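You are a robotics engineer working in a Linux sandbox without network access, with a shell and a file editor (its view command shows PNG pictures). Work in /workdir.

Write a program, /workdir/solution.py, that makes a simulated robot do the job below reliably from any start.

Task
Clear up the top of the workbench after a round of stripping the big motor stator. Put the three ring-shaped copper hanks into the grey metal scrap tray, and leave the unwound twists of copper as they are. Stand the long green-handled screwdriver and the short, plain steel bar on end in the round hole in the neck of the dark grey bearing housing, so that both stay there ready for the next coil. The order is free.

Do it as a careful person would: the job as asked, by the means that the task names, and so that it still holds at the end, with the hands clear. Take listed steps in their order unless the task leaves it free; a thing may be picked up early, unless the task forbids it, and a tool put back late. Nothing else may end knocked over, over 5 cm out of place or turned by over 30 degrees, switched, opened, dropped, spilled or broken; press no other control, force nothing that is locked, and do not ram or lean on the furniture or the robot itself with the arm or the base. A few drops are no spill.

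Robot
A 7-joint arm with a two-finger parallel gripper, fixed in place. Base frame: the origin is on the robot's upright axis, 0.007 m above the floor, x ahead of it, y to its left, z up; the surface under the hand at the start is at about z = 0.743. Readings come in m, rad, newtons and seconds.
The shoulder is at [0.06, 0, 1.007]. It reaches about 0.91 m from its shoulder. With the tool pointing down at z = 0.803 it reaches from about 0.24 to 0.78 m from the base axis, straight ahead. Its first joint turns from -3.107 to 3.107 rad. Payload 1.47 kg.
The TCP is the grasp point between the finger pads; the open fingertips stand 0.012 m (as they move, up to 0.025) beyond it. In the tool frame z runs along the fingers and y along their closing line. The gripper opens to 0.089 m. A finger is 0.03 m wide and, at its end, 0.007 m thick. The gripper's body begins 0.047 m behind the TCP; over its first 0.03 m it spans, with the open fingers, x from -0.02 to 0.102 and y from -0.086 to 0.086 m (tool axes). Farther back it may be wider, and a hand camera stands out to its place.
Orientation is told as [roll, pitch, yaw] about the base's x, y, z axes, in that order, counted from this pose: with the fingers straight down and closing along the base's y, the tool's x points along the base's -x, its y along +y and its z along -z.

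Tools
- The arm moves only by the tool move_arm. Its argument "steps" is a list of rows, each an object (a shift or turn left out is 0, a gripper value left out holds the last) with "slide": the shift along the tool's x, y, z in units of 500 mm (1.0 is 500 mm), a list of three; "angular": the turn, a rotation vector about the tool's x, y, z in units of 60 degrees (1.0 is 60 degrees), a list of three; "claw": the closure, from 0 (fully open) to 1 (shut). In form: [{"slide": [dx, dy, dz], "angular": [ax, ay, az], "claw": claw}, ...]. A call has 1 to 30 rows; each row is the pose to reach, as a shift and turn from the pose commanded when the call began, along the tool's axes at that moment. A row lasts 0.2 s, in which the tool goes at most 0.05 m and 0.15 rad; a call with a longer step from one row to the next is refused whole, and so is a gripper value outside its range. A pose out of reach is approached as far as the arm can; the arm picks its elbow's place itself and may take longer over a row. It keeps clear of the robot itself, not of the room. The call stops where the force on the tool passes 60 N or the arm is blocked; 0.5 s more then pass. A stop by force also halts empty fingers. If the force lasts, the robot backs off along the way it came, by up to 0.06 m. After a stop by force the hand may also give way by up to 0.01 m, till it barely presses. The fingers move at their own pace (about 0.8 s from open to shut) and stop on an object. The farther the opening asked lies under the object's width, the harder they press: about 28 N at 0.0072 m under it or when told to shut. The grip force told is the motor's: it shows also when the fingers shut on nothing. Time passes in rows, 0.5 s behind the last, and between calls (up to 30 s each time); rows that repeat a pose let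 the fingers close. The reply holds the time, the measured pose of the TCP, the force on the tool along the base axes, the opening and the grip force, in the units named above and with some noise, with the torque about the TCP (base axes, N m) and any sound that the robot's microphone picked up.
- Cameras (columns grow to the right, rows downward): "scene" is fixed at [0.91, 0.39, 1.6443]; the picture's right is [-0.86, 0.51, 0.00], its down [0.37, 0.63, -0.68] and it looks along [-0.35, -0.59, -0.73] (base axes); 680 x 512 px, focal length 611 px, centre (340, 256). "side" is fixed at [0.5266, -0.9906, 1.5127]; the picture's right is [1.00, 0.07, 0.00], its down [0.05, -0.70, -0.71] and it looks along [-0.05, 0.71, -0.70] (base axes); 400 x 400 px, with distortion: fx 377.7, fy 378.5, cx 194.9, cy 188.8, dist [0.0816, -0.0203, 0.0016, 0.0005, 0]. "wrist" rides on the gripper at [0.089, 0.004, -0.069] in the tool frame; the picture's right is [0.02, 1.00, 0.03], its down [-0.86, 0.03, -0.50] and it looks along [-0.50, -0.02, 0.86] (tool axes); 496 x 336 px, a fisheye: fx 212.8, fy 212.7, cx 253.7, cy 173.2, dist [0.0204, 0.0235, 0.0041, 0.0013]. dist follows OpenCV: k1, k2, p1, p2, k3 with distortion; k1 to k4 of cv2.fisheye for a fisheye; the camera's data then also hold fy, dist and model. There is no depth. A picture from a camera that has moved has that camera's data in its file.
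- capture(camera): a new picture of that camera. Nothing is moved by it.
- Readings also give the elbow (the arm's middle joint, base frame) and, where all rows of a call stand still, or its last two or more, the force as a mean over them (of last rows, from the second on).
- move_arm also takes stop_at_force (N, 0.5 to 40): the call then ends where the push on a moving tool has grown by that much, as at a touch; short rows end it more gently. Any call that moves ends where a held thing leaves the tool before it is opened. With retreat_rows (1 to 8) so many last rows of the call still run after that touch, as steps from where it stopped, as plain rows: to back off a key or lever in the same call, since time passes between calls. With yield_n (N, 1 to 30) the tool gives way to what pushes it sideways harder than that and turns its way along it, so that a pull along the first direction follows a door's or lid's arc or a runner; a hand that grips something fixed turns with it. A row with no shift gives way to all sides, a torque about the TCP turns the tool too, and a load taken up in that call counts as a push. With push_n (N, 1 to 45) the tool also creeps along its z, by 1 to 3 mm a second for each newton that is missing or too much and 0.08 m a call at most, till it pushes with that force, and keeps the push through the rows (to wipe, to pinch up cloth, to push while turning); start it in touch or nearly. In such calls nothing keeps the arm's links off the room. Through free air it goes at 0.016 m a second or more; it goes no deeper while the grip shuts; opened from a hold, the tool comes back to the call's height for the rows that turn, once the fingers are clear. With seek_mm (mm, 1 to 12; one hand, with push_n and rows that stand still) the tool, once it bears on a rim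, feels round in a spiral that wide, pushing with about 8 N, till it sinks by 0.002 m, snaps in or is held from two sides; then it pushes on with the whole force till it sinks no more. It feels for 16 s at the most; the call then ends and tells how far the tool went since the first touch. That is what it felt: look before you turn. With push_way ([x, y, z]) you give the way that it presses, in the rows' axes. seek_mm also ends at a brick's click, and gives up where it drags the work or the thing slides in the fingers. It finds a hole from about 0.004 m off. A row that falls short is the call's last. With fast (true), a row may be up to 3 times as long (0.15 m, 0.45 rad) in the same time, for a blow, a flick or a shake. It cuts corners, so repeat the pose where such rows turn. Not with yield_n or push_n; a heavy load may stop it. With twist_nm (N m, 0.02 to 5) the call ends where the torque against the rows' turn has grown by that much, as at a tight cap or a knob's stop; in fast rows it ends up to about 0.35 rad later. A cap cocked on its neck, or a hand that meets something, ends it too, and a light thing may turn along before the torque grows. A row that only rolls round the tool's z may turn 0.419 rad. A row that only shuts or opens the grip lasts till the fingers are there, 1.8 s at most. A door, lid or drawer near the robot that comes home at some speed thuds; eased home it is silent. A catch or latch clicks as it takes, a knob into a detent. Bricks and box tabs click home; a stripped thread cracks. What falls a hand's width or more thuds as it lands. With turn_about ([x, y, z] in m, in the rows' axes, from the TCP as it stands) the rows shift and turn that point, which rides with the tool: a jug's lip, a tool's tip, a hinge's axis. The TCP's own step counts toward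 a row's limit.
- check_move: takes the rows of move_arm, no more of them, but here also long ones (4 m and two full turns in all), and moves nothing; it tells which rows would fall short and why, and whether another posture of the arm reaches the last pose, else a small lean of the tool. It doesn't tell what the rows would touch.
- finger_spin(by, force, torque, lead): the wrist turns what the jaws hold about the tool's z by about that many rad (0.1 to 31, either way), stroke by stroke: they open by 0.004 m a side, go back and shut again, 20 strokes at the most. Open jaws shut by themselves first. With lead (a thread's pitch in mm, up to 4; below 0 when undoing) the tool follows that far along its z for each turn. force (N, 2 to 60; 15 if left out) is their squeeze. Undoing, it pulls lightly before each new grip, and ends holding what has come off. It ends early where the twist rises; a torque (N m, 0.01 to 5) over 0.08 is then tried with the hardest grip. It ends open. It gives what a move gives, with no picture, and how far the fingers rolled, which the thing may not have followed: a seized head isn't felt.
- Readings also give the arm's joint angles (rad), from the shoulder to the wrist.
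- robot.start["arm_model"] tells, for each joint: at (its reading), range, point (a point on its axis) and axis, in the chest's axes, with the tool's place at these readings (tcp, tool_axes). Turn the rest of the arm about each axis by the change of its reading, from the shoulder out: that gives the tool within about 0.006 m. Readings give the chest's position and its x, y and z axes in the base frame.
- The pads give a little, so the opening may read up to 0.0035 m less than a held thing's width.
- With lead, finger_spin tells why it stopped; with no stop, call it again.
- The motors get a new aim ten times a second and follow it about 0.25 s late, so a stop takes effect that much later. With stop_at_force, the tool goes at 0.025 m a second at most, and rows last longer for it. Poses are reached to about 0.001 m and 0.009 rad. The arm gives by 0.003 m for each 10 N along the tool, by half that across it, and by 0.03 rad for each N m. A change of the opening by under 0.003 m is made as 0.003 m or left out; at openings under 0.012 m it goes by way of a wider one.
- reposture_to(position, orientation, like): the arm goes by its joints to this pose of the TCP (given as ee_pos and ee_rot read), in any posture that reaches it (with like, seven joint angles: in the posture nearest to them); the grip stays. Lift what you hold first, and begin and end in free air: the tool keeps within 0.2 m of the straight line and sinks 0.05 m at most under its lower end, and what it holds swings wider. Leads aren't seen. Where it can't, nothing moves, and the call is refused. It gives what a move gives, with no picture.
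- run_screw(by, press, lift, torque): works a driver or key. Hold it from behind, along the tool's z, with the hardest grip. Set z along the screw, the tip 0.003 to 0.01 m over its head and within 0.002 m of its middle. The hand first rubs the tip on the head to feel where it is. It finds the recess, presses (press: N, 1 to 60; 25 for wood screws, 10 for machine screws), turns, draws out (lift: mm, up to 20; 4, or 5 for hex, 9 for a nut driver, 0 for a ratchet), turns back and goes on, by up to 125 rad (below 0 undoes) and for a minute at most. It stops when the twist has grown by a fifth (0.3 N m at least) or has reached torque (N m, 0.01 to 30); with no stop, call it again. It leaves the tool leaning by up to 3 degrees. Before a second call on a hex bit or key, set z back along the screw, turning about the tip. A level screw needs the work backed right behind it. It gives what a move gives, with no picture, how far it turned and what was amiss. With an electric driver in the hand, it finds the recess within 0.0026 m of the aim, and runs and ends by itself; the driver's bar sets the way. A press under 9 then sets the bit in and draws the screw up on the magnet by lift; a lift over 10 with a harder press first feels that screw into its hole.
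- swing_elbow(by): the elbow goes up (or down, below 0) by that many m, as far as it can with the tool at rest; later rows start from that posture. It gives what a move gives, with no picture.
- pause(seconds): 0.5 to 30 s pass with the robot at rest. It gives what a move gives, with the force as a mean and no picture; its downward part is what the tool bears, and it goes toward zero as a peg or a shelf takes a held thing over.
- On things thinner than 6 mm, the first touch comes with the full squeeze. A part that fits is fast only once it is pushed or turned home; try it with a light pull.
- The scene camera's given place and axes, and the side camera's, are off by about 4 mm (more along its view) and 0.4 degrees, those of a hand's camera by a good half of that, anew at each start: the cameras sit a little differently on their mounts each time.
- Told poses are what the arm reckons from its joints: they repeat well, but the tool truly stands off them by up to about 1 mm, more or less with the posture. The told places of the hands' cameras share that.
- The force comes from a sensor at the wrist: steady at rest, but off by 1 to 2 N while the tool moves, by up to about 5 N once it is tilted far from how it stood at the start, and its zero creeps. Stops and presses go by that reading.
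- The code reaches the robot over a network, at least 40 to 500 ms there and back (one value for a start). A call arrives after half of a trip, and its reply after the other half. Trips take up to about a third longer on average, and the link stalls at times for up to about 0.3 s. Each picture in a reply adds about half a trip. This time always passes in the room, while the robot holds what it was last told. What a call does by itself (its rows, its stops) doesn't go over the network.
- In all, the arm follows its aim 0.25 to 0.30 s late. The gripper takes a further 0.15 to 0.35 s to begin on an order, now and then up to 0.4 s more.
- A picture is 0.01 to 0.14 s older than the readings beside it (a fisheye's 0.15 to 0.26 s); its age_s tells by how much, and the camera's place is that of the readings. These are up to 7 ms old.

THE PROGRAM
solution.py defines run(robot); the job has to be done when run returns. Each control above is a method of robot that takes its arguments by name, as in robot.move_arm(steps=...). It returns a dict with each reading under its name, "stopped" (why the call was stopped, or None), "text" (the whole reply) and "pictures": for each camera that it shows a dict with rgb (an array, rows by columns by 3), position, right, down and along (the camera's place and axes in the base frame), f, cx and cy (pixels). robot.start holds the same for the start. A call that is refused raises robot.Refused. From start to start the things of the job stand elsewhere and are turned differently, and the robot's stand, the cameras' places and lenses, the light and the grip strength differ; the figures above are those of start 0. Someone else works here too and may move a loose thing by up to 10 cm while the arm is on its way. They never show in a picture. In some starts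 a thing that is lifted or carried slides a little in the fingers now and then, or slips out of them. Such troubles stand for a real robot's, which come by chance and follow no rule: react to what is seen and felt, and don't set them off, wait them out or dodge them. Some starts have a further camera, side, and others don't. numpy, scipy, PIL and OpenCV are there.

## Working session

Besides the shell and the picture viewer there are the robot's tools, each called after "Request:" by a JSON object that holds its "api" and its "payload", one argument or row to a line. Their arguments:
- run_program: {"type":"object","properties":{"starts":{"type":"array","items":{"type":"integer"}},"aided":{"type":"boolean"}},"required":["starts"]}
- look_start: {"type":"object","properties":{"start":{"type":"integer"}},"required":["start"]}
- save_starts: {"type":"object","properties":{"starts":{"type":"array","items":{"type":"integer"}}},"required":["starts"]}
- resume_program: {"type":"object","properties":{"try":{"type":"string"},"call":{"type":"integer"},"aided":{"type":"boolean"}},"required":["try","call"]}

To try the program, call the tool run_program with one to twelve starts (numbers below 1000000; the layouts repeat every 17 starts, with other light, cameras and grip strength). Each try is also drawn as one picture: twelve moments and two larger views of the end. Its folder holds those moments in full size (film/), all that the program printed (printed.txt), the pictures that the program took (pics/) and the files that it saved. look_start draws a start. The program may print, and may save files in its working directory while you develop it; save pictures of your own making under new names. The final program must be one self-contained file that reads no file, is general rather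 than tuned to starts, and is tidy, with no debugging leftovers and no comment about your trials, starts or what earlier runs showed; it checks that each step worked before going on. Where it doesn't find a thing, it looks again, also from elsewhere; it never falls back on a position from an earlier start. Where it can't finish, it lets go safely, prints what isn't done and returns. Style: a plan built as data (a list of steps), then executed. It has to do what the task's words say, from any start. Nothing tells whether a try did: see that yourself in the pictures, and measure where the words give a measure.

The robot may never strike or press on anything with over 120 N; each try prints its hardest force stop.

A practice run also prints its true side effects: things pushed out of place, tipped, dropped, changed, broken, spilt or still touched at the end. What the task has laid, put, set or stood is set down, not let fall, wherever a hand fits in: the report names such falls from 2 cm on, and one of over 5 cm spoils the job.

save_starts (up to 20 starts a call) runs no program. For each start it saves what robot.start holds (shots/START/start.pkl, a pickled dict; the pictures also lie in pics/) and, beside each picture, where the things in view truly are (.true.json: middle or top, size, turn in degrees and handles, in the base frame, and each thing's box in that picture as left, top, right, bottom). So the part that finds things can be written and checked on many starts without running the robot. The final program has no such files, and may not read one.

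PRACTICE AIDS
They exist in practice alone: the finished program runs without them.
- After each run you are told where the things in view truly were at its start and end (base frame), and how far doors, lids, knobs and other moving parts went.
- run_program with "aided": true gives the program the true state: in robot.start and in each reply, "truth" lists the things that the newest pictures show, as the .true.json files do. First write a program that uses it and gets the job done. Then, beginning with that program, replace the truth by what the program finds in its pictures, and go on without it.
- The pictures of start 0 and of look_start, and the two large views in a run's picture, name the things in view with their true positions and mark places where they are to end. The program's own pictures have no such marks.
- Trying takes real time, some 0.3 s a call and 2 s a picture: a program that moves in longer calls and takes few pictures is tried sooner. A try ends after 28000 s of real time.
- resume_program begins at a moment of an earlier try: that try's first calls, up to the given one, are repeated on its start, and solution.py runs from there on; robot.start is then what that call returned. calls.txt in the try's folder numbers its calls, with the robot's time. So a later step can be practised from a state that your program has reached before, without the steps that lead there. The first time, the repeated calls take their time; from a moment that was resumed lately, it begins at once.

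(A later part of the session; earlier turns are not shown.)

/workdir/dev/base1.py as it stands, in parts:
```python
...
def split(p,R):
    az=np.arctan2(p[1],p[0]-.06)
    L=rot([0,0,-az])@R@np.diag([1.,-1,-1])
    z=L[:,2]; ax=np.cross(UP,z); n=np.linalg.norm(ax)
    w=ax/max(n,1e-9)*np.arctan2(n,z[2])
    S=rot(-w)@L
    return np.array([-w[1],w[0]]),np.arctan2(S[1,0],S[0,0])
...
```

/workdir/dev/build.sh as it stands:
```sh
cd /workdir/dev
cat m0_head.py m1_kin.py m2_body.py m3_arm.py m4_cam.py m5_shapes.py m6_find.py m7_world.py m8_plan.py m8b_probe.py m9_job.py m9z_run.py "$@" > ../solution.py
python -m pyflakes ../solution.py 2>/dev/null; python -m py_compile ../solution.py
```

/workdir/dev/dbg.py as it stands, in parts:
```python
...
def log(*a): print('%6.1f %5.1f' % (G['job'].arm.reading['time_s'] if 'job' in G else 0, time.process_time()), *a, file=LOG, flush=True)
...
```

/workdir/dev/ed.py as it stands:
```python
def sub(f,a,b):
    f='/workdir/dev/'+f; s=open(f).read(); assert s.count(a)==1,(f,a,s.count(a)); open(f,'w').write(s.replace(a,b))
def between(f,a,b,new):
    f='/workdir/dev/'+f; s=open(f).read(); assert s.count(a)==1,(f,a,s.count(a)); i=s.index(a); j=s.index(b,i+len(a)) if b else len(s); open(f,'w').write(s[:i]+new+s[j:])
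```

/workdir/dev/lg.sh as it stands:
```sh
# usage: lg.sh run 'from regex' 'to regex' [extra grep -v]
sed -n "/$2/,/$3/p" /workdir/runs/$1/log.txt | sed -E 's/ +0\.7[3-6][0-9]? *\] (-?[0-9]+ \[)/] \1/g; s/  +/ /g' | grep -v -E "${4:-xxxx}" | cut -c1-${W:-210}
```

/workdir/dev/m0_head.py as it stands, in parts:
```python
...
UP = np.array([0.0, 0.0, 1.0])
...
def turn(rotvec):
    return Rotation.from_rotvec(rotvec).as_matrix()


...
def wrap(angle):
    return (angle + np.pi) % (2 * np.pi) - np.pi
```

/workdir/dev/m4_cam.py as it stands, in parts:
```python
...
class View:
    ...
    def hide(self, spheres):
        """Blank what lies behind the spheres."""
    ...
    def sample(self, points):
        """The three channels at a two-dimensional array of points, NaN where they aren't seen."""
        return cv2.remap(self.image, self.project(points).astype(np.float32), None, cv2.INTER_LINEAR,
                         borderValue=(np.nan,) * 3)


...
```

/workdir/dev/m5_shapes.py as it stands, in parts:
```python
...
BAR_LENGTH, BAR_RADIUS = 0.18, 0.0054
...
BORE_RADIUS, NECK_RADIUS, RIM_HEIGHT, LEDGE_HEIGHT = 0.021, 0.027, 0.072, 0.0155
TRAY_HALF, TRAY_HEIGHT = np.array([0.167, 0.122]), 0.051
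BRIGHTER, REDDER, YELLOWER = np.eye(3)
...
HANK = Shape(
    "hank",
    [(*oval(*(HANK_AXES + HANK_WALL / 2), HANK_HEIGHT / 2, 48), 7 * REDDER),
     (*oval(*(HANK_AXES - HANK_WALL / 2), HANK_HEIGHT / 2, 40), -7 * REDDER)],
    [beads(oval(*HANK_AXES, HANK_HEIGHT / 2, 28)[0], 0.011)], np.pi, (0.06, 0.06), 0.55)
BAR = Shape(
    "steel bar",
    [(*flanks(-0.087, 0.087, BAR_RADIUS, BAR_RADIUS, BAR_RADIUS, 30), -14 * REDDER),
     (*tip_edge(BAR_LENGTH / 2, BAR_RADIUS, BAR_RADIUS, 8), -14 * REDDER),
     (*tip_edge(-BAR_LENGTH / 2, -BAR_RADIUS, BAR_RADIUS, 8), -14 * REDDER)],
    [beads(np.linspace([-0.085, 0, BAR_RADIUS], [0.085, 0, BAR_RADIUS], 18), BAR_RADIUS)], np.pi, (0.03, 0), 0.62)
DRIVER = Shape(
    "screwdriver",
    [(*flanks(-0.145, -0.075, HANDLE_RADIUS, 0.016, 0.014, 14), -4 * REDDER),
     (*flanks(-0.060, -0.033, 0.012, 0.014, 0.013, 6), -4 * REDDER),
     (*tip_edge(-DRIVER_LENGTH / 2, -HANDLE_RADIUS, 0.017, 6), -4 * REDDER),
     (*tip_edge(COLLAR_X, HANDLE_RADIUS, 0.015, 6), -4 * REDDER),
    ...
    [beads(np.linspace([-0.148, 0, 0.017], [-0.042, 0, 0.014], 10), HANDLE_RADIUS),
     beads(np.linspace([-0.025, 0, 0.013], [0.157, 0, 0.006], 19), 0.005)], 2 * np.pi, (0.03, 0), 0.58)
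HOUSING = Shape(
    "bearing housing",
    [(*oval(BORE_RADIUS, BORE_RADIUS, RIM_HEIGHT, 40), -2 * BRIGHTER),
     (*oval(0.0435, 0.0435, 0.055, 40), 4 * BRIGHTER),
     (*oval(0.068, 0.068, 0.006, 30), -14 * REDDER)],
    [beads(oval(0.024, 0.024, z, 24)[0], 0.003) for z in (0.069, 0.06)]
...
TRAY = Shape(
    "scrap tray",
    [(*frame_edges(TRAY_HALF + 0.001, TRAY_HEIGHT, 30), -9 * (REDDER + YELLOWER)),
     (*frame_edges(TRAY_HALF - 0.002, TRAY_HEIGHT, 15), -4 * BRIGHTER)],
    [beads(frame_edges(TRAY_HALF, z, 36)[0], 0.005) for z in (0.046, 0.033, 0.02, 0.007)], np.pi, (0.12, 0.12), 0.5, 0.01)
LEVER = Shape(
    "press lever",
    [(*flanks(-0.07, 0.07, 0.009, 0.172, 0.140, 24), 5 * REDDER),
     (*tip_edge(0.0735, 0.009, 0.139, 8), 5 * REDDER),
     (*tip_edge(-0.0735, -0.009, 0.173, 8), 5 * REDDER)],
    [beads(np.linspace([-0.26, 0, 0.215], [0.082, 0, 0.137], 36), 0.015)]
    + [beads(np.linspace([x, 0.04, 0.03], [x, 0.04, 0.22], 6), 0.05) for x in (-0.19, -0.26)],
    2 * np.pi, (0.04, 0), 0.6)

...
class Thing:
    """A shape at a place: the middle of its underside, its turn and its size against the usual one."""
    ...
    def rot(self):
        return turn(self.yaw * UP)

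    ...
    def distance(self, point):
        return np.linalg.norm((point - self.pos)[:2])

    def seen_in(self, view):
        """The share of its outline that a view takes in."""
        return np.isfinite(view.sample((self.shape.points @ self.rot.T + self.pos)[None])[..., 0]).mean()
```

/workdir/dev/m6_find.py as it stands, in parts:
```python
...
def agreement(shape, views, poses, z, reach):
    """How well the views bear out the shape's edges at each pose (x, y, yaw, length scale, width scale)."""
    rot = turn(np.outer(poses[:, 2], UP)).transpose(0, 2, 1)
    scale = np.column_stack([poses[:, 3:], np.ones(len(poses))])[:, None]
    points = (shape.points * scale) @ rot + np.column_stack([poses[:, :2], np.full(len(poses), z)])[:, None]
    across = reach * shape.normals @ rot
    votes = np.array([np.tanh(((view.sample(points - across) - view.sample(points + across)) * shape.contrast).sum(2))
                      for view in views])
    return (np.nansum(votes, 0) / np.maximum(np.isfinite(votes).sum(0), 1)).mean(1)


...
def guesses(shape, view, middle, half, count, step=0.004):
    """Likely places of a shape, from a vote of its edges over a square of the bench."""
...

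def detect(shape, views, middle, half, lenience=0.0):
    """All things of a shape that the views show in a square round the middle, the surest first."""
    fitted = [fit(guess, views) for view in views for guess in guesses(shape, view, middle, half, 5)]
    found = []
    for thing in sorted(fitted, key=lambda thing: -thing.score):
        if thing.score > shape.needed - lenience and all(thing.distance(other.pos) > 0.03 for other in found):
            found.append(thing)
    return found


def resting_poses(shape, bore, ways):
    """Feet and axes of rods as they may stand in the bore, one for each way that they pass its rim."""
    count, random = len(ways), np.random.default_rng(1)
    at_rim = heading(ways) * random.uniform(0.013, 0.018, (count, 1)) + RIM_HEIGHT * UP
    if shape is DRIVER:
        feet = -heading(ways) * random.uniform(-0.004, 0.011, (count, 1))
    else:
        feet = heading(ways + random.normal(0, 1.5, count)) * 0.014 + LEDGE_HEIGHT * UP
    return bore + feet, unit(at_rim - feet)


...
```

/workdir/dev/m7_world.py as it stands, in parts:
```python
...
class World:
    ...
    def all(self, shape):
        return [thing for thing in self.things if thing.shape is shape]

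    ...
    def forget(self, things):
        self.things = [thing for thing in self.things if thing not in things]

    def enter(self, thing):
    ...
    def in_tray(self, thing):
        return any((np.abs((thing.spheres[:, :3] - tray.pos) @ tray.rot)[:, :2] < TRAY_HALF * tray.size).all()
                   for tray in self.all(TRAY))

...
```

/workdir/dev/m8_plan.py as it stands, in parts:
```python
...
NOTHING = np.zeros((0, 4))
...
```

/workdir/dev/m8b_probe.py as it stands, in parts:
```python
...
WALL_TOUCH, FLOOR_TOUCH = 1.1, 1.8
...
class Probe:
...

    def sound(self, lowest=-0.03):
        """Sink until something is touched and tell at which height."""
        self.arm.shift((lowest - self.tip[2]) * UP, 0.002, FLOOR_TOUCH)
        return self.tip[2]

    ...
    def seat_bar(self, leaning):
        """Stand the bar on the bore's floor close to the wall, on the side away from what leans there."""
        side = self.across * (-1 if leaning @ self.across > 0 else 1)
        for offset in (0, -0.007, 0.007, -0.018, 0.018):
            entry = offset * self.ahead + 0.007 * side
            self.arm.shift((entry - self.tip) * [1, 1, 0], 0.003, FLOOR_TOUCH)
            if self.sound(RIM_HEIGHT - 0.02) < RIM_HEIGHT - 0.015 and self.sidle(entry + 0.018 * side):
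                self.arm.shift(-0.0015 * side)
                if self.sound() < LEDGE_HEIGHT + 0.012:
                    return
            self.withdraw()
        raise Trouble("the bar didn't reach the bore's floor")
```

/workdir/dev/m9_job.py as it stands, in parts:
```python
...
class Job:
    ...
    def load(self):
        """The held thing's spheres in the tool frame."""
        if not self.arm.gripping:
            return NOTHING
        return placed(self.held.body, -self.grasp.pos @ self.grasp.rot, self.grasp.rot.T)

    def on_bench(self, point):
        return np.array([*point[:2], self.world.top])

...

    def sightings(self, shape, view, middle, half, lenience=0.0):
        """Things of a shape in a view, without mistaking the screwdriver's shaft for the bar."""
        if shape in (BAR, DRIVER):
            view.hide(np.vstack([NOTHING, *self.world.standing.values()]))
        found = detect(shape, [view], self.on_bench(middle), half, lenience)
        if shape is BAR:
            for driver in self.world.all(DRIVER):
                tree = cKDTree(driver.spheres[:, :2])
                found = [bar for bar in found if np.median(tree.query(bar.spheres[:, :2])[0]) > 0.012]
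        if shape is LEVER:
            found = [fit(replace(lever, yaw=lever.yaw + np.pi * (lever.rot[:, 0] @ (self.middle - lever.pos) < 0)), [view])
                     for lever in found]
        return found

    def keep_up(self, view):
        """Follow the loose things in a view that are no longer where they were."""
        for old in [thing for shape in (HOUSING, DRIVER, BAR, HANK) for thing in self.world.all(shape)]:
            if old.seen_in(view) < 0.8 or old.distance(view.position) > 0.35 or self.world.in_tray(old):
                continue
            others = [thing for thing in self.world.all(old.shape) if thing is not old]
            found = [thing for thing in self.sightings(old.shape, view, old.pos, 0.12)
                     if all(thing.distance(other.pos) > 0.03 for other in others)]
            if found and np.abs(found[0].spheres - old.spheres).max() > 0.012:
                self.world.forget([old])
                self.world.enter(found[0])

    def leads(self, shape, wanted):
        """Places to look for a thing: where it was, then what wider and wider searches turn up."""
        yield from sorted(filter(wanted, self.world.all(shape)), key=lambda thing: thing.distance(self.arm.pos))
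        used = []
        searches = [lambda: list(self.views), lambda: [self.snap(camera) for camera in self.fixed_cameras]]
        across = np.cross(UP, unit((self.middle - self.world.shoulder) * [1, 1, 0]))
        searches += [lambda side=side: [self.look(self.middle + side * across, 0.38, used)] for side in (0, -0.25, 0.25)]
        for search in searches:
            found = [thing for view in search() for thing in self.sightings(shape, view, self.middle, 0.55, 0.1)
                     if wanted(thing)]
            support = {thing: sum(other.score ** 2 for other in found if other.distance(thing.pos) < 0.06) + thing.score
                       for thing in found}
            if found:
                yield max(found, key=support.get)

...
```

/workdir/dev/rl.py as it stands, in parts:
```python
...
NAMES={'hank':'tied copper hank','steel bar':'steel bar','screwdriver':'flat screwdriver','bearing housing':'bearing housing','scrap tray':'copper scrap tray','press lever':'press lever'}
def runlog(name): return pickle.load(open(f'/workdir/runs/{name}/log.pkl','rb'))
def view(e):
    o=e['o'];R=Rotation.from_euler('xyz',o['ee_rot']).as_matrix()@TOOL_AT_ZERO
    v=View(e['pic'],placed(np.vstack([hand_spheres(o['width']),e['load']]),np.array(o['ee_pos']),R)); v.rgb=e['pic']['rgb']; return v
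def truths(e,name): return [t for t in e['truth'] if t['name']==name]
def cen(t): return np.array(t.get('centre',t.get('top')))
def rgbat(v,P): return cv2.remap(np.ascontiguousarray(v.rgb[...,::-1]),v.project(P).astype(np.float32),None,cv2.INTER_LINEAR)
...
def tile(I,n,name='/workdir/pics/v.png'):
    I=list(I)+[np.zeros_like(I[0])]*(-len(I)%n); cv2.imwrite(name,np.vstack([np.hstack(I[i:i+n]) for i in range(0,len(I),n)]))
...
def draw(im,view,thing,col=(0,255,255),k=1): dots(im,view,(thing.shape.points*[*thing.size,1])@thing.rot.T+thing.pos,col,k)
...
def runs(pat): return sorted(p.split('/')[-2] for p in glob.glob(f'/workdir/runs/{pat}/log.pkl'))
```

```bash
cd /workdir; sh dev/lg.sh 024_start13 'STEP find the bench' 'STEP put hank 1' "raise_el|travel|PICT|END" | cut -c1-200| head -90; grep -h "locate \[press" runs/02[1-4]*/log.txt | sed -E 's/.* ([0-9.]+)>/\1/' | tr '\n' ' '
```

```text
 0.0 0.4 ==== STEP find the bench
 0.0 0.7 sightings [hank . [ 0.36 -0. 1.007] 0.8000] -> [<hank [ 0.465 -0.354] 32 [0.966 0.998] 0.87> <hank [ 0.575 -0.287] 115 [0.97 0.988] 0.84> <hank [ 0.487 -0.468] 44 [0.941 0.99 ] 0.82>]
 0.0 1.0 sightings [hank . [ 0.36 -0. 1.007] 0.8000] -> [<hank [ 0.576 -0.279] 119 [0.979 0.98 ] 0.87> <hank [ 0.463 -0.349] 35 [0.94 0.978] 0.75> <hank [ 0.489 -0.459] 46 [0.999 0.997] 0.66>]
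 0.0 1.3 sightings [hank . [ 0.36 -0. 1.007] 0.8000] -> [<hank [ 0.467 -0.336] 33 [0.988 0.997] 0.74> <hank [ 0.489 -0.453] 45 [0.945 1.01 ] 0.67> <hank [ 0.577 -0.273] 115 [1.001 0.99 ] 0.65>]
 3.0 1.3 open_to 0.014 0.0139 [-0.1, 0.0, -0.1] 
 8.3 1.4 sightings [bearing housing . [ 0.509 -0.369 0.75 ] 0.4000] -> [<bearing housing [ 0.348 -0.453] 0 [1. 1.] 0.65>]
 8.3 1.9 sightings [screwdriver . [ 0.509 -0.369 0.75 ] 0.4000] -> []
 8.3 2.0 sightings [steel bar . [ 0.509 -0.369 0.75 ] 0.4000] -> [<steel bar [ 0.588 -0.426] 118 [0.99 1. ] 0.91> <steel bar [ 0.607 -0.462] 117 [0.987 1. ] 0.72>]
 8.3 2.2 sightings [hank . [ 0.509 -0.369 0.75 ] 0.4000] -> [<hank [ 0.577 -0.276] 116 [0.948 0.972] 0.95> <hank [ 0.487 -0.461] 45 [0.941 0.978] 0.79> <hank [ 0.467 -0.344] 33 [0.941 0.983] 0.79>]
 12.4 2.3 sightings [hank . [ 0.577 -0.276 0.75 ] 0.1500] -> [<hank [ 0.577 -0.274] 118 [0.943 0.963] 0.93>]
 12.4 2.4 sightings [steel bar . [ 0.588 -0.426 0.75 ] 0.1200] -> [<steel bar [ 0.59 -0.425] 118 [0.978 1. ] 0.94> <steel bar [ 0.612 -0.47] 117 [1.029 1. ] 0.68>]
 12.4 2.5 sightings [hank . [ 0.577 -0.274 0.75 ] 0.1200] -> [<hank [ 0.577 -0.274] 118 [0.943 0.963] 0.93>]
 12.4 2.5 locate [hank] -> <hank [ 0.577 -0.274] 118 [0.943 0.963] 0.93>
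 26.5 2.6 ==== STEP find the press lever
 26.5 2.9 sightings [press lever . [ 0.509 -0.369 0.742] 0.5500] -> [<press lever [ 0.625 -0.386] 159 [0.961 1. ] 0.55> <press lever [ 0.639 -0.396] 513 [0.96 1. ] 0.32> <press lever [ 0.237 -0.588] 1
 26.5 3.3 sightings [press lever . [ 0.509 -0.369 0.742] 0.5500] -> [<press lever [ 0.616 -0.484] 520 [0.961 1. ] 0.41> <press lever [ 0.639 -0.488] 527 [0.963 1. ] 0.38>]
 26.5 3.6 sightings [press lever . [ 0.509 -0.369 0.742] 0.5500] -> [<press lever [ 0.7 -0.385] 521 [0.981 1. ] 0.21>]
 26.5 3.9 sightings [press lever . [ 0.509 -0.369 0.742] 0.5500] -> []
 32.6 4.0 sightings [press lever . [ 0.625 -0.386 0.742] 0.1500] -> []
 35.2 4.4 sightings [press lever . [ 0.509 -0.369 0.742] 0.5500] -> [<press lever [ 0.239 -0.584] 15 [0.985 1. ] 0.63> <press lever [ 0.591 -0.632] 30 [0.967 1. ] 0.55>]
 35.2 4.8 sightings [press lever . [ 0.509 -0.369 0.742] 0.5500] -> [<press lever [ 0.418 -0.657] 445 [0.96 1. ] 0.32> <press lever [ 0.45 -0.761] 440 [0.966 1. ] 0.24> <press lever [ 0.401 -0.59] 480
 40.3 4.9 sightings [press lever . [ 0.239 -0.584 0.742] 0.1500] -> [<press lever [ 0.239 -0.587] 14 [1.004 1. ] 0.95>]
 40.3 5.0 sightings [hank . [ 0.487 -0.461 0.742] 0.1200] -> [<hank [ 0.486 -0.466] 46 [0.941 1.006] 0.80>]
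 40.3 5.0 ==== STEP find the bearing housing
 44.0 5.1 sightings [bearing housing . [ 0.348 -0.453 0.742] 0.1500] -> [<bearing housing [ 0.344 -0.457] 0 [1. 1.] 0.85>]
 44.0 5.1 sightings [bearing housing . [ 0.344 -0.457 0.742] 0.1200] -> [<bearing housing [ 0.344 -0.457] 0 [1. 1.] 0.85>]
 44.0 5.2 sightings [steel bar . [ 0.588 -0.426 0.742] 0.1200] -> [<steel bar [ 0.489 -0.551] 15 [0.971 1. ] 0.83> <steel bar [ 0.594 -0.432] 118 [0.972 1. ] 0.83> <steel bar [ 0.609 -0.461] 118 [0.97
 44.0 5.3 sightings [hank . [ 0.487 -0.461 0.742] 0.1200] -> [<hank [ 0.487 -0.466] 46 [0.941 1.013] 0.82>]
 44.0 5.3 ==== STEP find the screwdriver
 44.0 6.0 sightings [screwdriver . [ 0.509 -0.369 0.742] 0.5500] -> [<screwdriver [ 0.414 -0.567] 14 [1.002 1. ] 0.93> <screwdriver [ 0.474 -0.554] 13 [1.001 1. ] 0.55>]
 44.0 6.6 sightings [screwdriver . [ 0.509 -0.369 0.742] 0.5500] -> [<screwdriver [ 0.415 -0.575] 14 [1.005 1. ] 0.55>]
 44.0 7.2 sightings [screwdriver . [ 0.509 -0.369 0.742] 0.5500] -> [<screwdriver [ 0.416 -0.566] 13 [0.998 1. ] 0.78> <screwdriver [ 0.465 -0.554] 14 [0.97 1. ] 0.58> <screwdriver [ 0.23 -0.601] 13 [
 44.0 7.9 sightings [screwdriver . [ 0.509 -0.369 0.742] 0.5500] -> [<screwdriver [ 0.417 -0.567] 13 [0.971 1. ] 0.83>]
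 50.4 8.1 sightings [screwdriver . [ 0.417 -0.567 0.742] 0.1500] -> [<screwdriver [ 0.415 -0.567] 13 [1.017 1. ] 0.95> <screwdriver [ 0.373 -0.578] 14 [0.998 1. ] 0.63>]
 50.4 8.1 sightings [bearing housing . [ 0.344 -0.457 0.742] 0.1200] -> [<bearing housing [ 0.344 -0.457] 0 [1. 1.] 0.79>]
 50.4 8.4 sightings [screwdriver . [ 0.415 -0.567 0.742] 0.1200] -> [<screwdriver [ 0.415 -0.567] 13 [1.017 1. ] 0.95> <screwdriver [ 0.373 -0.578] 14 [0.996 1. ] 0.63>]
 50.4 8.4 sightings [steel bar . [ 0.489 -0.551 0.742] 0.1200] -> []
 50.4 8.4 ==== STEP find the steel bar
 53.9 8.6 sightings [steel bar . [ 0.489 -0.551 0.742] 0.1500] -> []
 53.9 8.8 sightings [steel bar . [ 0.509 -0.369 0.742] 0.5500] -> [<steel bar [ 0.601 -0.817] 149 [0.971 1. ] 0.83> <steel bar [ 0.645 -0.849] 142 [0.971 1. ] 0.73>]
 53.9 9.0 sightings [steel bar . [ 0.509 -0.369 0.742] 0.5500] -> [<steel bar [ 0.594 -0.431] 118 [0.972 1. ] 0.83>]
 53.9 9.1 sightings [steel bar . [ 0.509 -0.369 0.742] 0.5500] -> [<steel bar [ 0.649 -0.85] 144 [0.972 1. ] 0.84> <steel bar [ 0.603 -0.818] 149 [0.973 1. ] 0.83>]
 53.9 9.3 sightings [steel bar . [ 0.509 -0.369 0.742] 0.5500] -> [<steel bar [ 0.65 -0.85] 145 [0.971 1. ] 0.68>]
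 58.6 9.4 sightings [steel bar . [ 0.649 -0.85 0.742] 0.1500] -> [<steel bar [ 0.602 -0.819] 149 [0.972 1. ] 0.86> <steel bar [ 0.649 -0.851] 143 [0.971 1. ] 0.85> <steel bar [ 0.616 -0.86] 142 [1.023
 63.5 9.6 sightings [steel bar . [ 0.602 -0.819 0.742] 0.1500] -> [<steel bar [ 0.645 -0.849] 144 [0.971 1. ] 0.84> <steel bar [ 0.596 -0.816] 149 [0.97 1. ] 0.82> <steel bar [ 0.597 -0.874] 159 [0.98
 66.3 9.8 sightings [steel bar . [ 0.509 -0.369 0.742] 0.5500] -> [<steel bar [ 0.016 -0.495] 5 [0.997 1. ] 0.71> <steel bar [ 0.857 -0.538] 160 [0.983 1. ] 0.69> <steel bar [ 0.917 -0.56] 159 [0.998 
 66.3 10.0 sightings [steel bar . [ 0.509 -0.369 0.742] 0.5500] -> [<steel bar [ 0.592 -0.437] 118 [1.029 1. ] 0.68> <steel bar [ 0.656 -0.864] 144 [1.03 1. ] 0.60> <steel bar [ 0.555 -0.362] 114 [0.9
 71.0 10.1 sightings [steel bar . [ 0.574 -0.403 0.742] 0.1500] -> [<steel bar [ 0.585 -0.428] 118 [1.011 1. ] 0.93> <steel bar [ 0.567 -0.396] 119 [0.971 1. ] 0.73>]
 71.0 10.1 sightings [bearing housing . [ 0.344 -0.457 0.742] 0.1200] -> [<bearing housing [ 0.339 -0.457] 0 [1. 1.] 0.49>]
 71.0 10.3 sightings [screwdriver . [ 0.415 -0.567 0.742] 0.1200] -> [<screwdriver [ 0.412 -0.566] 13 [0.997 1. ] 0.90> <screwdriver [ 0.373 -0.578] 13 [0.977 1. ] 0.68>]
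 71.0 10.4 sightings [steel bar . [ 0.585 -0.428 0.742] 0.1200] -> [<steel bar [ 0.585 -0.428] 118 [1.011 1. ] 0.93> <steel bar [ 0.57 -0.4] 119 [1.029 1. ] 0.74>]
 71.0 10.5 sightings [hank . [ 0.487 -0.461 0.742] 0.1200] -> [<hank [ 0.486 -0.46] 37 [0.978 0.988] 0.83>]
 71.0 10.6 sightings [hank . [ 0.577 -0.274 0.742] 0.1200] -> [<hank [ 0.574 -0.274] 114 [0.946 1.008] 0.95>]
 71.0 10.6 ==== STEP find the scrap tray
 71.0 10.9 sightings [scrap tray . [ 0.509 -0.369 0.742] 0.5500] -> []
 71.0 11.2 sightings [scrap tray . [ 0.509 -0.369 0.742] 0.5500] -> []
 71.0 11.5 sightings [scrap tray . [ 0.509 -0.369 0.742] 0.5500] -> [<scrap tray [ 0.834 -0.083] 130 [0.88 0.89] 0.56> <scrap tray [ 0.806 -0.136] 40 [0.984 1.016] 0.53>]
 71.0 11.9 sightings [scrap tray . [ 0.509 -0.369 0.742] 0.5500] -> []
 78.4 12.2 sightings [scrap tray . [ 0.834 -0.083 0.742] 0.1500] -> [<scrap tray [ 0.801 -0.125] 40 [0.948 1.014] 0.71>]
 82.3 12.4 sightings [scrap tray . [ 0.801 -0.125 0.742] 0.1500] -> [<scrap tray [ 0.796 -0.13] 40 [0.991 1.022] 0.67>]
 82.3 12.5 sightings [hank . [ 0.577 -0.274 0.742] 0.1200] -> [<hank [ 0.573 -0.275] 115 [0.99 0.994] 0.80> <hank [ 0.462 -0.343] 30 [0.996 0.992] 0.74>]
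 82.3 12.5 ==== STEP put hank 1 of 3 into the tray
```

```bash
cd /workdir/dev; cat > coll.py <<'E'
import os; os.environ['OMP_NUM_THREADS']=os.environ['OPENBLAS_NUM_THREADS']='1'
from rl import *
from multiprocessing import Pool
cv2.setNumThreads(1)
SH={s.name:s for s in (HANK,BAR,DRIVER,HOUSING,TRAY,LEVER)}
def state(L,i,name):
    """truth of the single thing `name` nearest in time"""
    for j in sorted(range(len(L)),key=lambda j:abs(j-i)+.1*(j>i)):
        t=truths(L[j],name)
        if t: return t
    return []
def error(L,i,th):
    ts=state(L,i,NAMES[th.shape.name])
    if th.shape in (BAR,DRIVER): ts=[t for t in ts if cen(t)[2]<L[i]['top']+.05]
    return min([np.linalg.norm(cen(t)[:2]-th.pos[:2]) for t in ts]+[9])
def work(a):
    r,names=a;L=runlog(r);out=[];mid=np.mean([t[1] for t in L[0]['things'] if t[0]=='hank'],0);top=L[-1]['top'];mid[2]=top
    for i,e in enumerate(L):
        if i>13 and not (e['step'].startswith('stand') if 'scrap tray' not in names else i<24): continue
        v=view(e)
        if v.position[2]-top<.19: continue
        for n in names:
            for th in detect(SH[n],[v],mid,.55,.2):
                out.append(dict(r=r,i=i,cam=e['cam'],n=n,pos=th.pos,yaw=th.yaw,size=th.size,score=th.score,err=error(L,i,th),seen=th.seen_in(v),d=np.linalg.norm(th.pos-v.position),off=th.distance(v.position),mid=th.distance(mid)))
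    return out
if __name__=='__main__':
    names=sys.argv[2].split(',')
    with Pool(2) as p: R=sum(p.map(work,[(r,names) for r in runs(sys.argv[1])],1),[])
    for n in names: pickle.dump([x for x in R if x['n']==n],open(f'/tmp/det_{n}.pkl','wb'))
E
time python coll.py '02[124]*' 'steel bar,press lever'; time python coll.py '02[124]*' 'scrap tray'; time python coll.py '02[124]*' 'screwdriver'
```

```text
real	1m26.550s
user	2m43.903s
sys	0m5.462s

real	1m10.984s
user	2m16.447s
sys	0m2.475s

real	2m0.857s
user	3m47.541s
sys	0m6.522s
```

```bash
cd /workdir/dev; cat > an.py <<'E'
from rl import *
import functools
SH={s.name:s for s in (HANK,BAR,DRIVER,HOUSING,TRAY,LEVER)}
rlog=functools.lru_cache(None)(runlog)
@functools.lru_cache(40)
def vw(r,i): return view(rlog(r)[i])
def th(x): return Thing(SH[x['n']],x['pos'],x['yaw'],x['size'],x['score'])
def votes(t,v,reach=.003):
    P=((t.shape.points*[*t.size,1])@t.rot.T+t.pos)[None];N=reach*t.shape.normals@t.rot.T
    return np.tanh(((v.sample(P-N)-v.sample(P+N))*t.shape.contrast).sum(2))[0]
def D(n): return pickle.load(open(f'/tmp/det_{n}.pkl','rb'))
def patch(x,hx,hy,step,h):
    t=th(x);a,b=np.meshgrid(np.arange(-hx,hx,step),np.arange(hy,-hy,-step));P=np.dstack([a,b,0*a+h])@t.rot.T+t.pos
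    return rgbat(vw(x['r'],x['i']),P),vw(x['r'],x['i']).sample(P)
def pc(a): return np.percentile(a,[0,2,10,50,90,98,100]).round(2) if len(a) else None
E
python - <<'E'
from an import *
for n in ('steel bar','screwdriver','press lever','scrap tray'):
    R=D(n);near=lambda x:x['d']<.5 and x['off']<.2 and x['seen']>.9
    print(n,'TP near',pc([x['score'] for x in R if x['err']<.015 and near(x)]),'TP far',pc([x['score'] for x in R if x['err']<.02 and not near(x)]))
    print('   FP near',pc([x['score'] for x in R if x['err']>.09 and near(x)]),'FP far',pc([x['score'] for x in R if x['err']>.09 and not near(x)]),'mid',pc([x['mid'] for x in R if x['err']<.015]))
R=D('steel bar');I=[]
for x in R:
    v=np.nan_to_num(votes(th(x),vw(x['r'],x['i'])));x['parts']=np.array([v[k*10:k*10+10].mean() for k in range(6)]+[v[60:68].mean(),v[68:].mean()])
tp=[x for x in R if x['err']<.015 and near(x)];fp=[x for x in R if x['err']>.09]
print(pc([x['parts'].min() for x in tp]),pc([x['parts'].min() for x in fp]),pc([x['parts'].min() for x in fp if near(x)]))
for x in sorted(fp,key=lambda x:-x['parts'].min())[:8]+sorted(tp,key=lambda x:x['parts'].min())[:8]+sorted([x for x in fp if x['mid']>.35],key=lambda x:-x['score'])[:4]:
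    im=patch(x,.17,.05,.001,.005)[0];cv2.putText(im,'%s %d %.2f %.2f d%.2f'%(x['r'][9:],x['i'],x['score'],x['parts'].min(),x['d']),(3,12),0,.45,(255,255,255));I.append(im)
tile(I,4)
E
```

```text
steel bar TP near [0.78 0.84 0.89 0.94 0.97 0.98 0.98] TP far [0.46 0.55 0.67 0.87 0.95 0.97 0.97]
   FP near [0.44 0.52 0.64 0.79 0.88 0.9  0.93] FP far [0.42 0.45 0.53 0.72 0.86 0.9  0.97] mid [0.09 0.09 0.1  0.11 0.12 0.13 0.14]
screwdriver TP near [0.57 0.7  0.85 0.95 0.97 0.98 0.98] TP far [0.42 0.43 0.56 0.79 0.92 0.94 0.96]
   FP near [0.39 0.39 0.41 0.47 0.57 0.61 0.64] FP far [0.38 0.39 0.4  0.45 0.56 0.61 0.72] mid [0.22 0.22 0.23 0.24 0.25 0.26 0.26]
press lever TP near None TP far [0.64 0.65 0.66 0.76 0.81 0.82 0.82]
   FP near [0.4  0.4  0.42 0.47 0.84 0.94 0.96] FP far [0.4  0.41 0.44 0.54 0.73 0.88 0.94] mid [0.44 0.44 0.45 0.45 0.46 0.46 0.46]
scrap tray TP near [0.67 0.67 0.67 0.77 0.83 0.86 0.86] TP far [0.3  0.32 0.39 0.66 0.74 0.77 0.78]
   FP near [0.37 0.37 0.37 0.38 0.49 0.51 0.52] FP far [0.3  0.3  0.31 0.33 0.41 0.43 0.46] mid [0.34 0.35 0.35 0.36 0.38 0.39 0.39]
[0.06 0.1  0.76 0.88 0.94 0.96 0.97] [-0.61 -0.19 -0.04  0.1   0.3   0.53  0.81] [-0.6  -0.13 -0.01  0.12  0.3   0.45  0.78]
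```

View /workdir/pics/v.png

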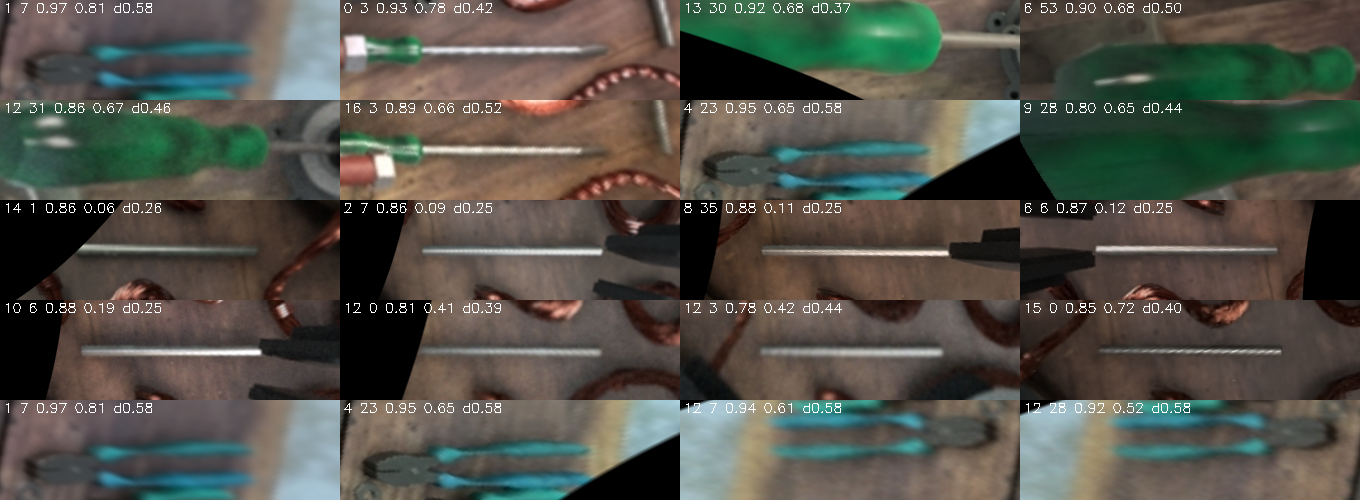

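```bash
cd /workdir/dev; python - <<'E'
from an import *
I=[]
for r in runs('02[124]*'):
    L=rlog(r);i=max(k for k,e in enumerate(L) if 'lever' in e['step']);t=[t for t in L[-1]['things'] if t[0]=='press lever'][0];t=Thing(LEVER,*t[1:])
    T=[x for e in L for x in truths(e,'press lever')][0];B=[x for e in L for x in truths(e,'steel bar')][0]
    print(r,((cen(T)-t.pos)@t.rot).round(3),round(np.degrees(wrap(t.yaw-np.radians(B['yaw'])))),end=' | ')
    v=vw(r,i);im=bgr(v);draw(im,v,t);I.append(im)
J=[]
for r in runs('024*'):
    L=rlog(r);i=max(k for k,e in enumerate(L) if 'find the scrap' in e['step']);t=[t for t in L[i+1]['things'] if t[0]=='scrap tray'][0];t=Thing(TRAY,*t[1:])
    v=vw(r,i);im=bgr(v);J.append(im)
tile(I[:3]+J,3)
E
```

```text
021_start0 [-0.1    0.001  0.18 ] 77 | 021_start1 [-0.105 -0.001  0.178] 76 | 021_start2 [-0.101 -0.002  0.178] 77 | 021_start3 [-0.105  0.004  0.178] 76 | 021_start4 [-0.108 -0.     0.179] 77 | 021_start6 [-0.105  0.001  0.179] 77 | 022_start10 [-0.11   0.002  0.179] 77 | 022_start3 [-0.105  0.004  0.179] 76 | 022_start6 [-0.105  0.001  0.179] 77 | 022_start7 [-0.104 -0.004  0.178] 77 | 022_start8 [-0.105  0.003  0.179] 77 | 022_start9 [-0.104 -0.002  0.179] 77 | 024_start11 [-0.091  0.001  0.179] 77 | 024_start12 [-0.108  0.     0.178] 76 | 024_start13 [-0.106 -0.004  0.178] 76 | 024_start14 [-0.104 -0.002  0.178] 77 | 024_start15 [-0.106  0.004  0.179] 77 | 024_start16 [-0.106 -0.001  0.179] 76 | 
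```

View /workdir/pics/v.png

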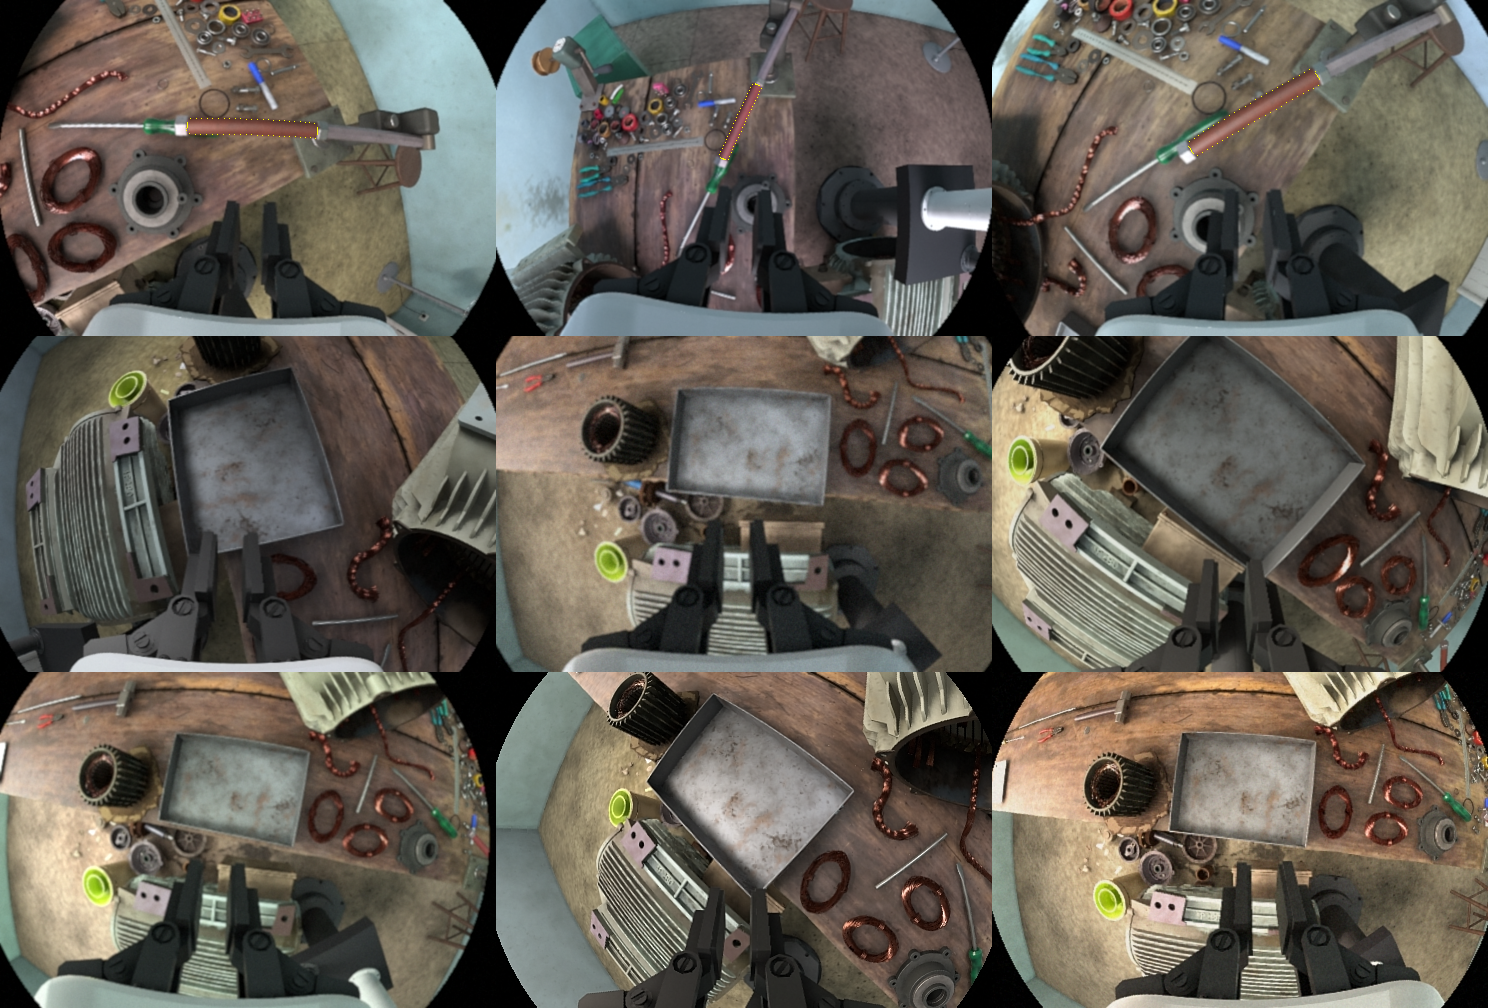

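```bash
cd /workdir/dev; cat > errs.py <<'E'
from an import *
for r in runs(sys.argv[1]):
    L=rlog(r);out=[];last=None
    for i,e in enumerate(L):
        t=[t for t in e['things'] if t[0]=='scrap tray']
        T=[x for k in L[:i+1] for x in truths(k,'copper scrap tray') if 'top' in x]
        if not t or not T or (last is not None and (t[0][1]==last).all()): continue
        t=Thing(TRAY,*t[0][1:]);T=T[-1];last=t.pos
        R=turn(UP*np.radians(T['yaw']));d=((t.pos-cen(T))@R)[:2];h=TRAY_HALF*t.size-np.array(T['size'])/2
        out.append('(%3.0f %3.0f %3.0f %3.0f)'%tuple(np.r_[d[0]+h[0],h[0]-d[0],d[1]+h[1],h[1]-d[1]]*1e3))
    print(r,' '.join(out))
E
python errs.py '02[124]*'
```

```text
021_start0 ( 10   4   8   5) (  7   8  10   5) (  9   7   9   6) (  7   8  10   5)
021_start1 ( -5   8   5   7) (-18   8   4   9) (-18   9   4   9) (-19   9   4   9)
021_start2 (  5   2   7   3) (  6   2   6   4) (  6   2   6   4) (  6   2   7   3)
021_start3 (  9   3  12   1) ( 10   4  12   3) (  9   4  10   3) (  9   4  11   3)
021_start4 (  3  12  10   6) (  6  13  10  10) (  8  11  11   9) (  8  12  12   9)
021_start6 (  6   6   6   7) (  6   6   6   7) (  7   5   7   7)
022_start10 ( -7  12  14   4) (-22  13  12   7) (-24  13  13   6) (-22  12  15   4)
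022_start3 ( 10   3  12   2) ( 12   2   9   5) ( 11   4  12   3) (  9   4  11   3)
022_start6 (  6   6   6   6) (  7   5   6   7) (  7   6   7   6) (  7   5   6   7)
022_start7 (  5   8   4  10) (  6   9  12   2) (  4  10  10   5) (  5   7   5   9)
022_start8 (  6  14  14   4) (  8  14  10  10) (  8  15  12   8) (  7  15  12   8)
022_start9 (  8   9  10   7) (  8   8  10   7) (  9   8  10   7) (  9   8   8   9) (  8   7  10   7)
024_start11 (  3   6   4  10) (  4   6   3  10) (  4   5   3  10) (  4   5   3  10)
024_start12 (  2  13   5   8) (  5  12   5   9) (  6  10   3  11) (  5  12   5  10)
024_start13 ( -5   5   1  11) (  8   6   3  12) ( 10   3   5   9) ( 11   3   5   9) (  9   5   3  12)
024_start14 (  5   8   4   8) (  8   8   6   8) (  8   8   6   9) (  8   8   6   9)
024_start15 (  8  10  12   5) ( 14   7  12   6) ( 11  10  13   6) ( 11  10  13   6)
024_start16 (  7   7   8   7) (  7   8   8   8) (  8   8   7   8) (  6   9   8   8)
```

```bash
cd /workdir; cat > dev/pr.py <<'E'
import re,glob,sys
for f in sorted(glob.glob('/workdir/runs/%s/log.txt'%sys.argv[1])):
    o=[]
    for l in open(f):
        if 'STEP stand' in l: o.append('|')
        m=re.search(r'(sound|lower) \[(.*?)\] -> ([-\d.]+)',l)
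        if m: o.append({'s':'','l':'T' if m[2].startswith('0.068') else 'g'}[m[1][0]]+'%.0f'%(float(m[3])*1e3))
        m=re.search(r'sidle.*-> (\w+) tip \[(.*?)\]',l)
        if m and m[1]=='True': x,y,z=map(float,m[2].split()); o.append('w%.0f'%((x*x+y*y)**.5*1e3))
        m=re.search(r'open_to 0 ([\d.]+)',l)
        if m: o.append('<%.0f>'%(float(m[1])*1e3))
        if 'pivot' in l and 'True' in l: o.append('P')
        if '!!' in l: o.append('!!')
    print(f.split('/')[-2],' '.join(o))
E
python dev/pr.py '02[124]*'
```

```text
021_start0 g0 <23> T-0 g-0 <23> T0 g-1 <23> T1 | g-0 <8> 3 w12 w8 12 w4 10 3 w4 14 3 w4 8 3 w13 w15 19 3 | g0 <11> 52 w15 16
021_start1 g-1 <29> T-0 g-0 <19> !! g-1 <22> T3 g-1 <19> T4 | g-2 <8> 1 w15 w13 18 1 | g-2 <11> 52 w16 17
021_start2 g-2 <20> T0 g-2 <20> T1 g-2 <22> T-0 | g-2 <8> 6 w16 w16 22 6 | g-1 <11> 52 w19 16
021_start3 g-1 <26> T15 g-1 <25> T-0 g-2 <22> T20 T20 T20 | g-2 <8> 6 w12 w16 22 6 | g-1 <11> 52 w20 15
021_start4 g-2 <24> T3 g-2 <22> T5 g-2 <22> T7 | g-2 <8> 3 w13 w15 19 3 | g-2 <11> 52 w17 14
021_start6 g-1 <23> !! g-1 <23> T26 g-1 <23> T6 | g-1 <8> 4 w17 w12 20 4 | g-0 <11> 52 w18 17
022_start10 g-1 <19> !! g-2 <19> T1 g-2 <19> T11 T11 T11 g4 <19> T2 | g-3 <8> 83 11 w22 w28 27 14 | g-2 <11> 52 w17 13
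022_start3 g-1 <25> T-0 g-1 <20> T0 g-1 <21> T0 | g-1 <8> 7 w13 w17 23 7 | g-0 <11> 52 w20 16
022_start6 g-1 <23> T-1 g-1 <23> T5 g-1 <23> T-1 | g-1 <8> 3 w15 w13 19 4 | g-1 <11> 52 w16 16
022_start7 g-2 <24> T0 g-1 <20> T8 g-2 <22> T0 | g-2 <8> 8 w19 w9 19 3 | g-1 <11> 52 w18 20
022_start8 g16 <0> g15 <0> g-1 <30> T-0 g-1 <23> T1 g-0 <25> !! g-0 <24> T10 | g-1 <8> 1 w14 w15 17 1 | g-1 <11> !! g-0 <11> 52 w14 23
022_start9 g-1 <24> T0 g-1 <20> T3 g-1 <20> T-0 | g-0 <8> 4 w16 w15 20 4 | g-1 <11> 52 w18 17
024_start11 g-1 <24> T-0 g-0 <20> T4 g-1 <20> T-0 | g-2 <8> 1 w13 w14 17 1 | g-2 <10> 52 w16 16
024_start12 g-0 <26> T-1 g-1 <20> T0 g-2 <26> !! g-1 <27> T0 | g-1 <8> -2 w13 w14 15 -2 | g-1 <11> 52 w14 16
024_start13 g-1 <24> T0 g-1 <24> T0 g-0 <22> T-0 | g-1 <8> 4 w16 w9 20 4 | g-1 <11> 52 w11 12
024_start14 g-1 <27> T0 g-2 <21> T1 g-2 <26> T6 | g-1 <8> 2 w15 w12 18 2 | g-2 <11> 52 w15 13
024_start15 g-1 <23> T0 g-2 <21> T1 g-1 <21> T0 | g-1 <8> 6 w13 w17 22 6 | g-1 <11> 52 w14 14
024_start16 g-0 <23> T0 g0 <20> T-0 g0 <19> T-0 | g-0 <8> 5 w15 w15 21 5 | g0 <11> 52 w13 15
```

```bash
cd /workdir/dev; python - <<'E'
from ed import *
between('m9_job.py','    def sightings(','    def leads','''    def sightings(self, shape, view, middle, half, lenience=0.0):
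        """Things of a shape in a view. The bar has no green handle, and the lever points toward the work."""
        if shape in (BAR, DRIVER):
            view.hide(np.vstack([NOTHING, *self.world.standing.values()]))
        found = detect(shape, view, self.on_bench(middle), half)
        if shape is BAR:
            line = np.linspace([-0.14, 0, BAR_RADIUS], [0.14, 0, BAR_RADIUS], 40)[None]
            found = [bar for bar in found if (view.sample(line @ bar.rot.T + bar.pos) @ REDDER < -0.3).sum() < 2]
        if shape is LEVER:
            found = [fit(replace(lever, yaw=lever.yaw + np.pi * (lever.rot[:, 0] @ (self.middle - lever.pos) < 0)), view)
                     for lever in found]
        return [thing for thing in found if thing.score > shape.needed - lenience]

    def keep_up(self, view):
        """Follow the loose things in a view that are no longer where they were."""
        for old in [thing for shape in (HOUSING, DRIVER, BAR, HANK) for thing in self.world.all(shape)]:
            if old.seen_in(view) < 0.9 or old.distance(view.position) > 0.35 or self.world.in_tray(old):
                continue
            others = [thing for thing in self.world.all(old.shape) if thing is not old]
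            found = [thing for thing in self.sightings(old.shape, view, old.pos, 0.12)
                     if all(thing.distance(other.pos) > 0.03 for other in others)]
            if found and found[0].distance(old.pos) > 0.015:
                self.world.forget([old])
                self.world.enter(found[0])

''')
sub('m5_shapes.py','np.pi, (0.03, 0), 0.62)','np.pi, (0.03, 0), 0.75)')
sub('m5_shapes.py','2 * np.pi, (0.03, 0), 0.58)','2 * np.pi, (0.03, 0), 0.65)')
sub('m5_shapes.py','2 * np.pi, (0.04, 0), 0.6)','2 * np.pi, (0.04, 0), 0.72)')
# single-view detection
between('m6_find.py','    votes = np.array([np.tanh(','\n\ndef fit','''    votes = np.tanh(((view.sample(points - across) - view.sample(points + across)) * shape.contrast).sum(2))
    return np.nan_to_num(votes).mean(1)
''')
between('m6_find.py','def detect(','def resting_poses','''def detect(shape, view, middle, half):
    """What may be things of a shape in a square round the middle, the surest first."""
    found = []
    for thing in sorted((fit(guess, view) for guess in guesses(shape, view, middle, half, 6)), key=lambda t: -t.score):
        if all(thing.distance(other.pos) > 0.03 for other in found):
            found.append(thing)
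    return found


''')
s=open('m6_find.py').read().replace('the views bear out','the view bears out').replace('views','view');open('m6_find.py','w').write(s)
s=open('m9_job.py').read().replace(', [view])',', view)');open('m9_job.py','w').write(s)
sub('m8b_probe.py','if self.sound() < LEDGE_HEIGHT + 0.012:','if self.sound(force=3) < LEDGE_HEIGHT + 0.02:')
sub('m8b_probe.py','def sound(self, lowest=-0.03):','def sound(self, lowest=-0.03, force=FLOOR_TOUCH):')
sub('m8b_probe.py','* UP, 0.002, FLOOR_TOUCH)','* UP, 0.002, force)')
E
python - <<'E'
from an import *
R=D('steel bar');near=lambda x:x['d']<.5 and x['off']<.2 and x['seen']>.9
line = np.linspace([-0.14, 0, BAR_RADIUS], [0.14, 0, BAR_RADIUS], 40)[None]
for x in R:
    b=th(x);r=(vw(x['r'],x['i']).sample(line @ b.rot.T + b.pos) @ REDDER);x['g']=(r<-.3).sum();x['rmin']=np.nanmin(r)
    v=np.nan_to_num(votes(th(x),vw(x['r'],x['i'])));x['parts']=np.array([v[k*10:k*10+10].mean() for k in range(6)]+[v[60:68].mean(),v[68:].mean()])
tp=[x for x in R if x['err']<.015];print(len(tp),sum(x['g']>=2 for x in tp),pc([x['rmin'] for x in tp]))
fp=[x for x in R if x['err']>.09 and x['g']<2];print(len(fp),pc([x['score'] for x in fp]),pc([x['score'] for x in fp if near(x)]))
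I=[]
for x in sorted(fp,key=lambda x:-x['score'])[:12]+sorted([x for x in fp if near(x)],key=lambda x:-x['score'])[:8]:
    im=patch(x,.17,.05,.001,.005)[0];cv2.putText(im,'%s %d %.2f %.2f d%.2f m%.2f'%(x['r'][9:],x['i'],x['score'],x['parts'].min(),x['d'],x['mid']),(3,12),0,.45,(255,255,255));I.append(im)
tile(I,4)
E
```

```text
231 0 [-0.14 -0.11 -0.05  0.01  0.04  0.07  0.09]
227 [0.42 0.43 0.47 0.57 0.7  0.82 0.89] [0.44 0.44 0.48 0.55 0.6  0.64 0.67]
```

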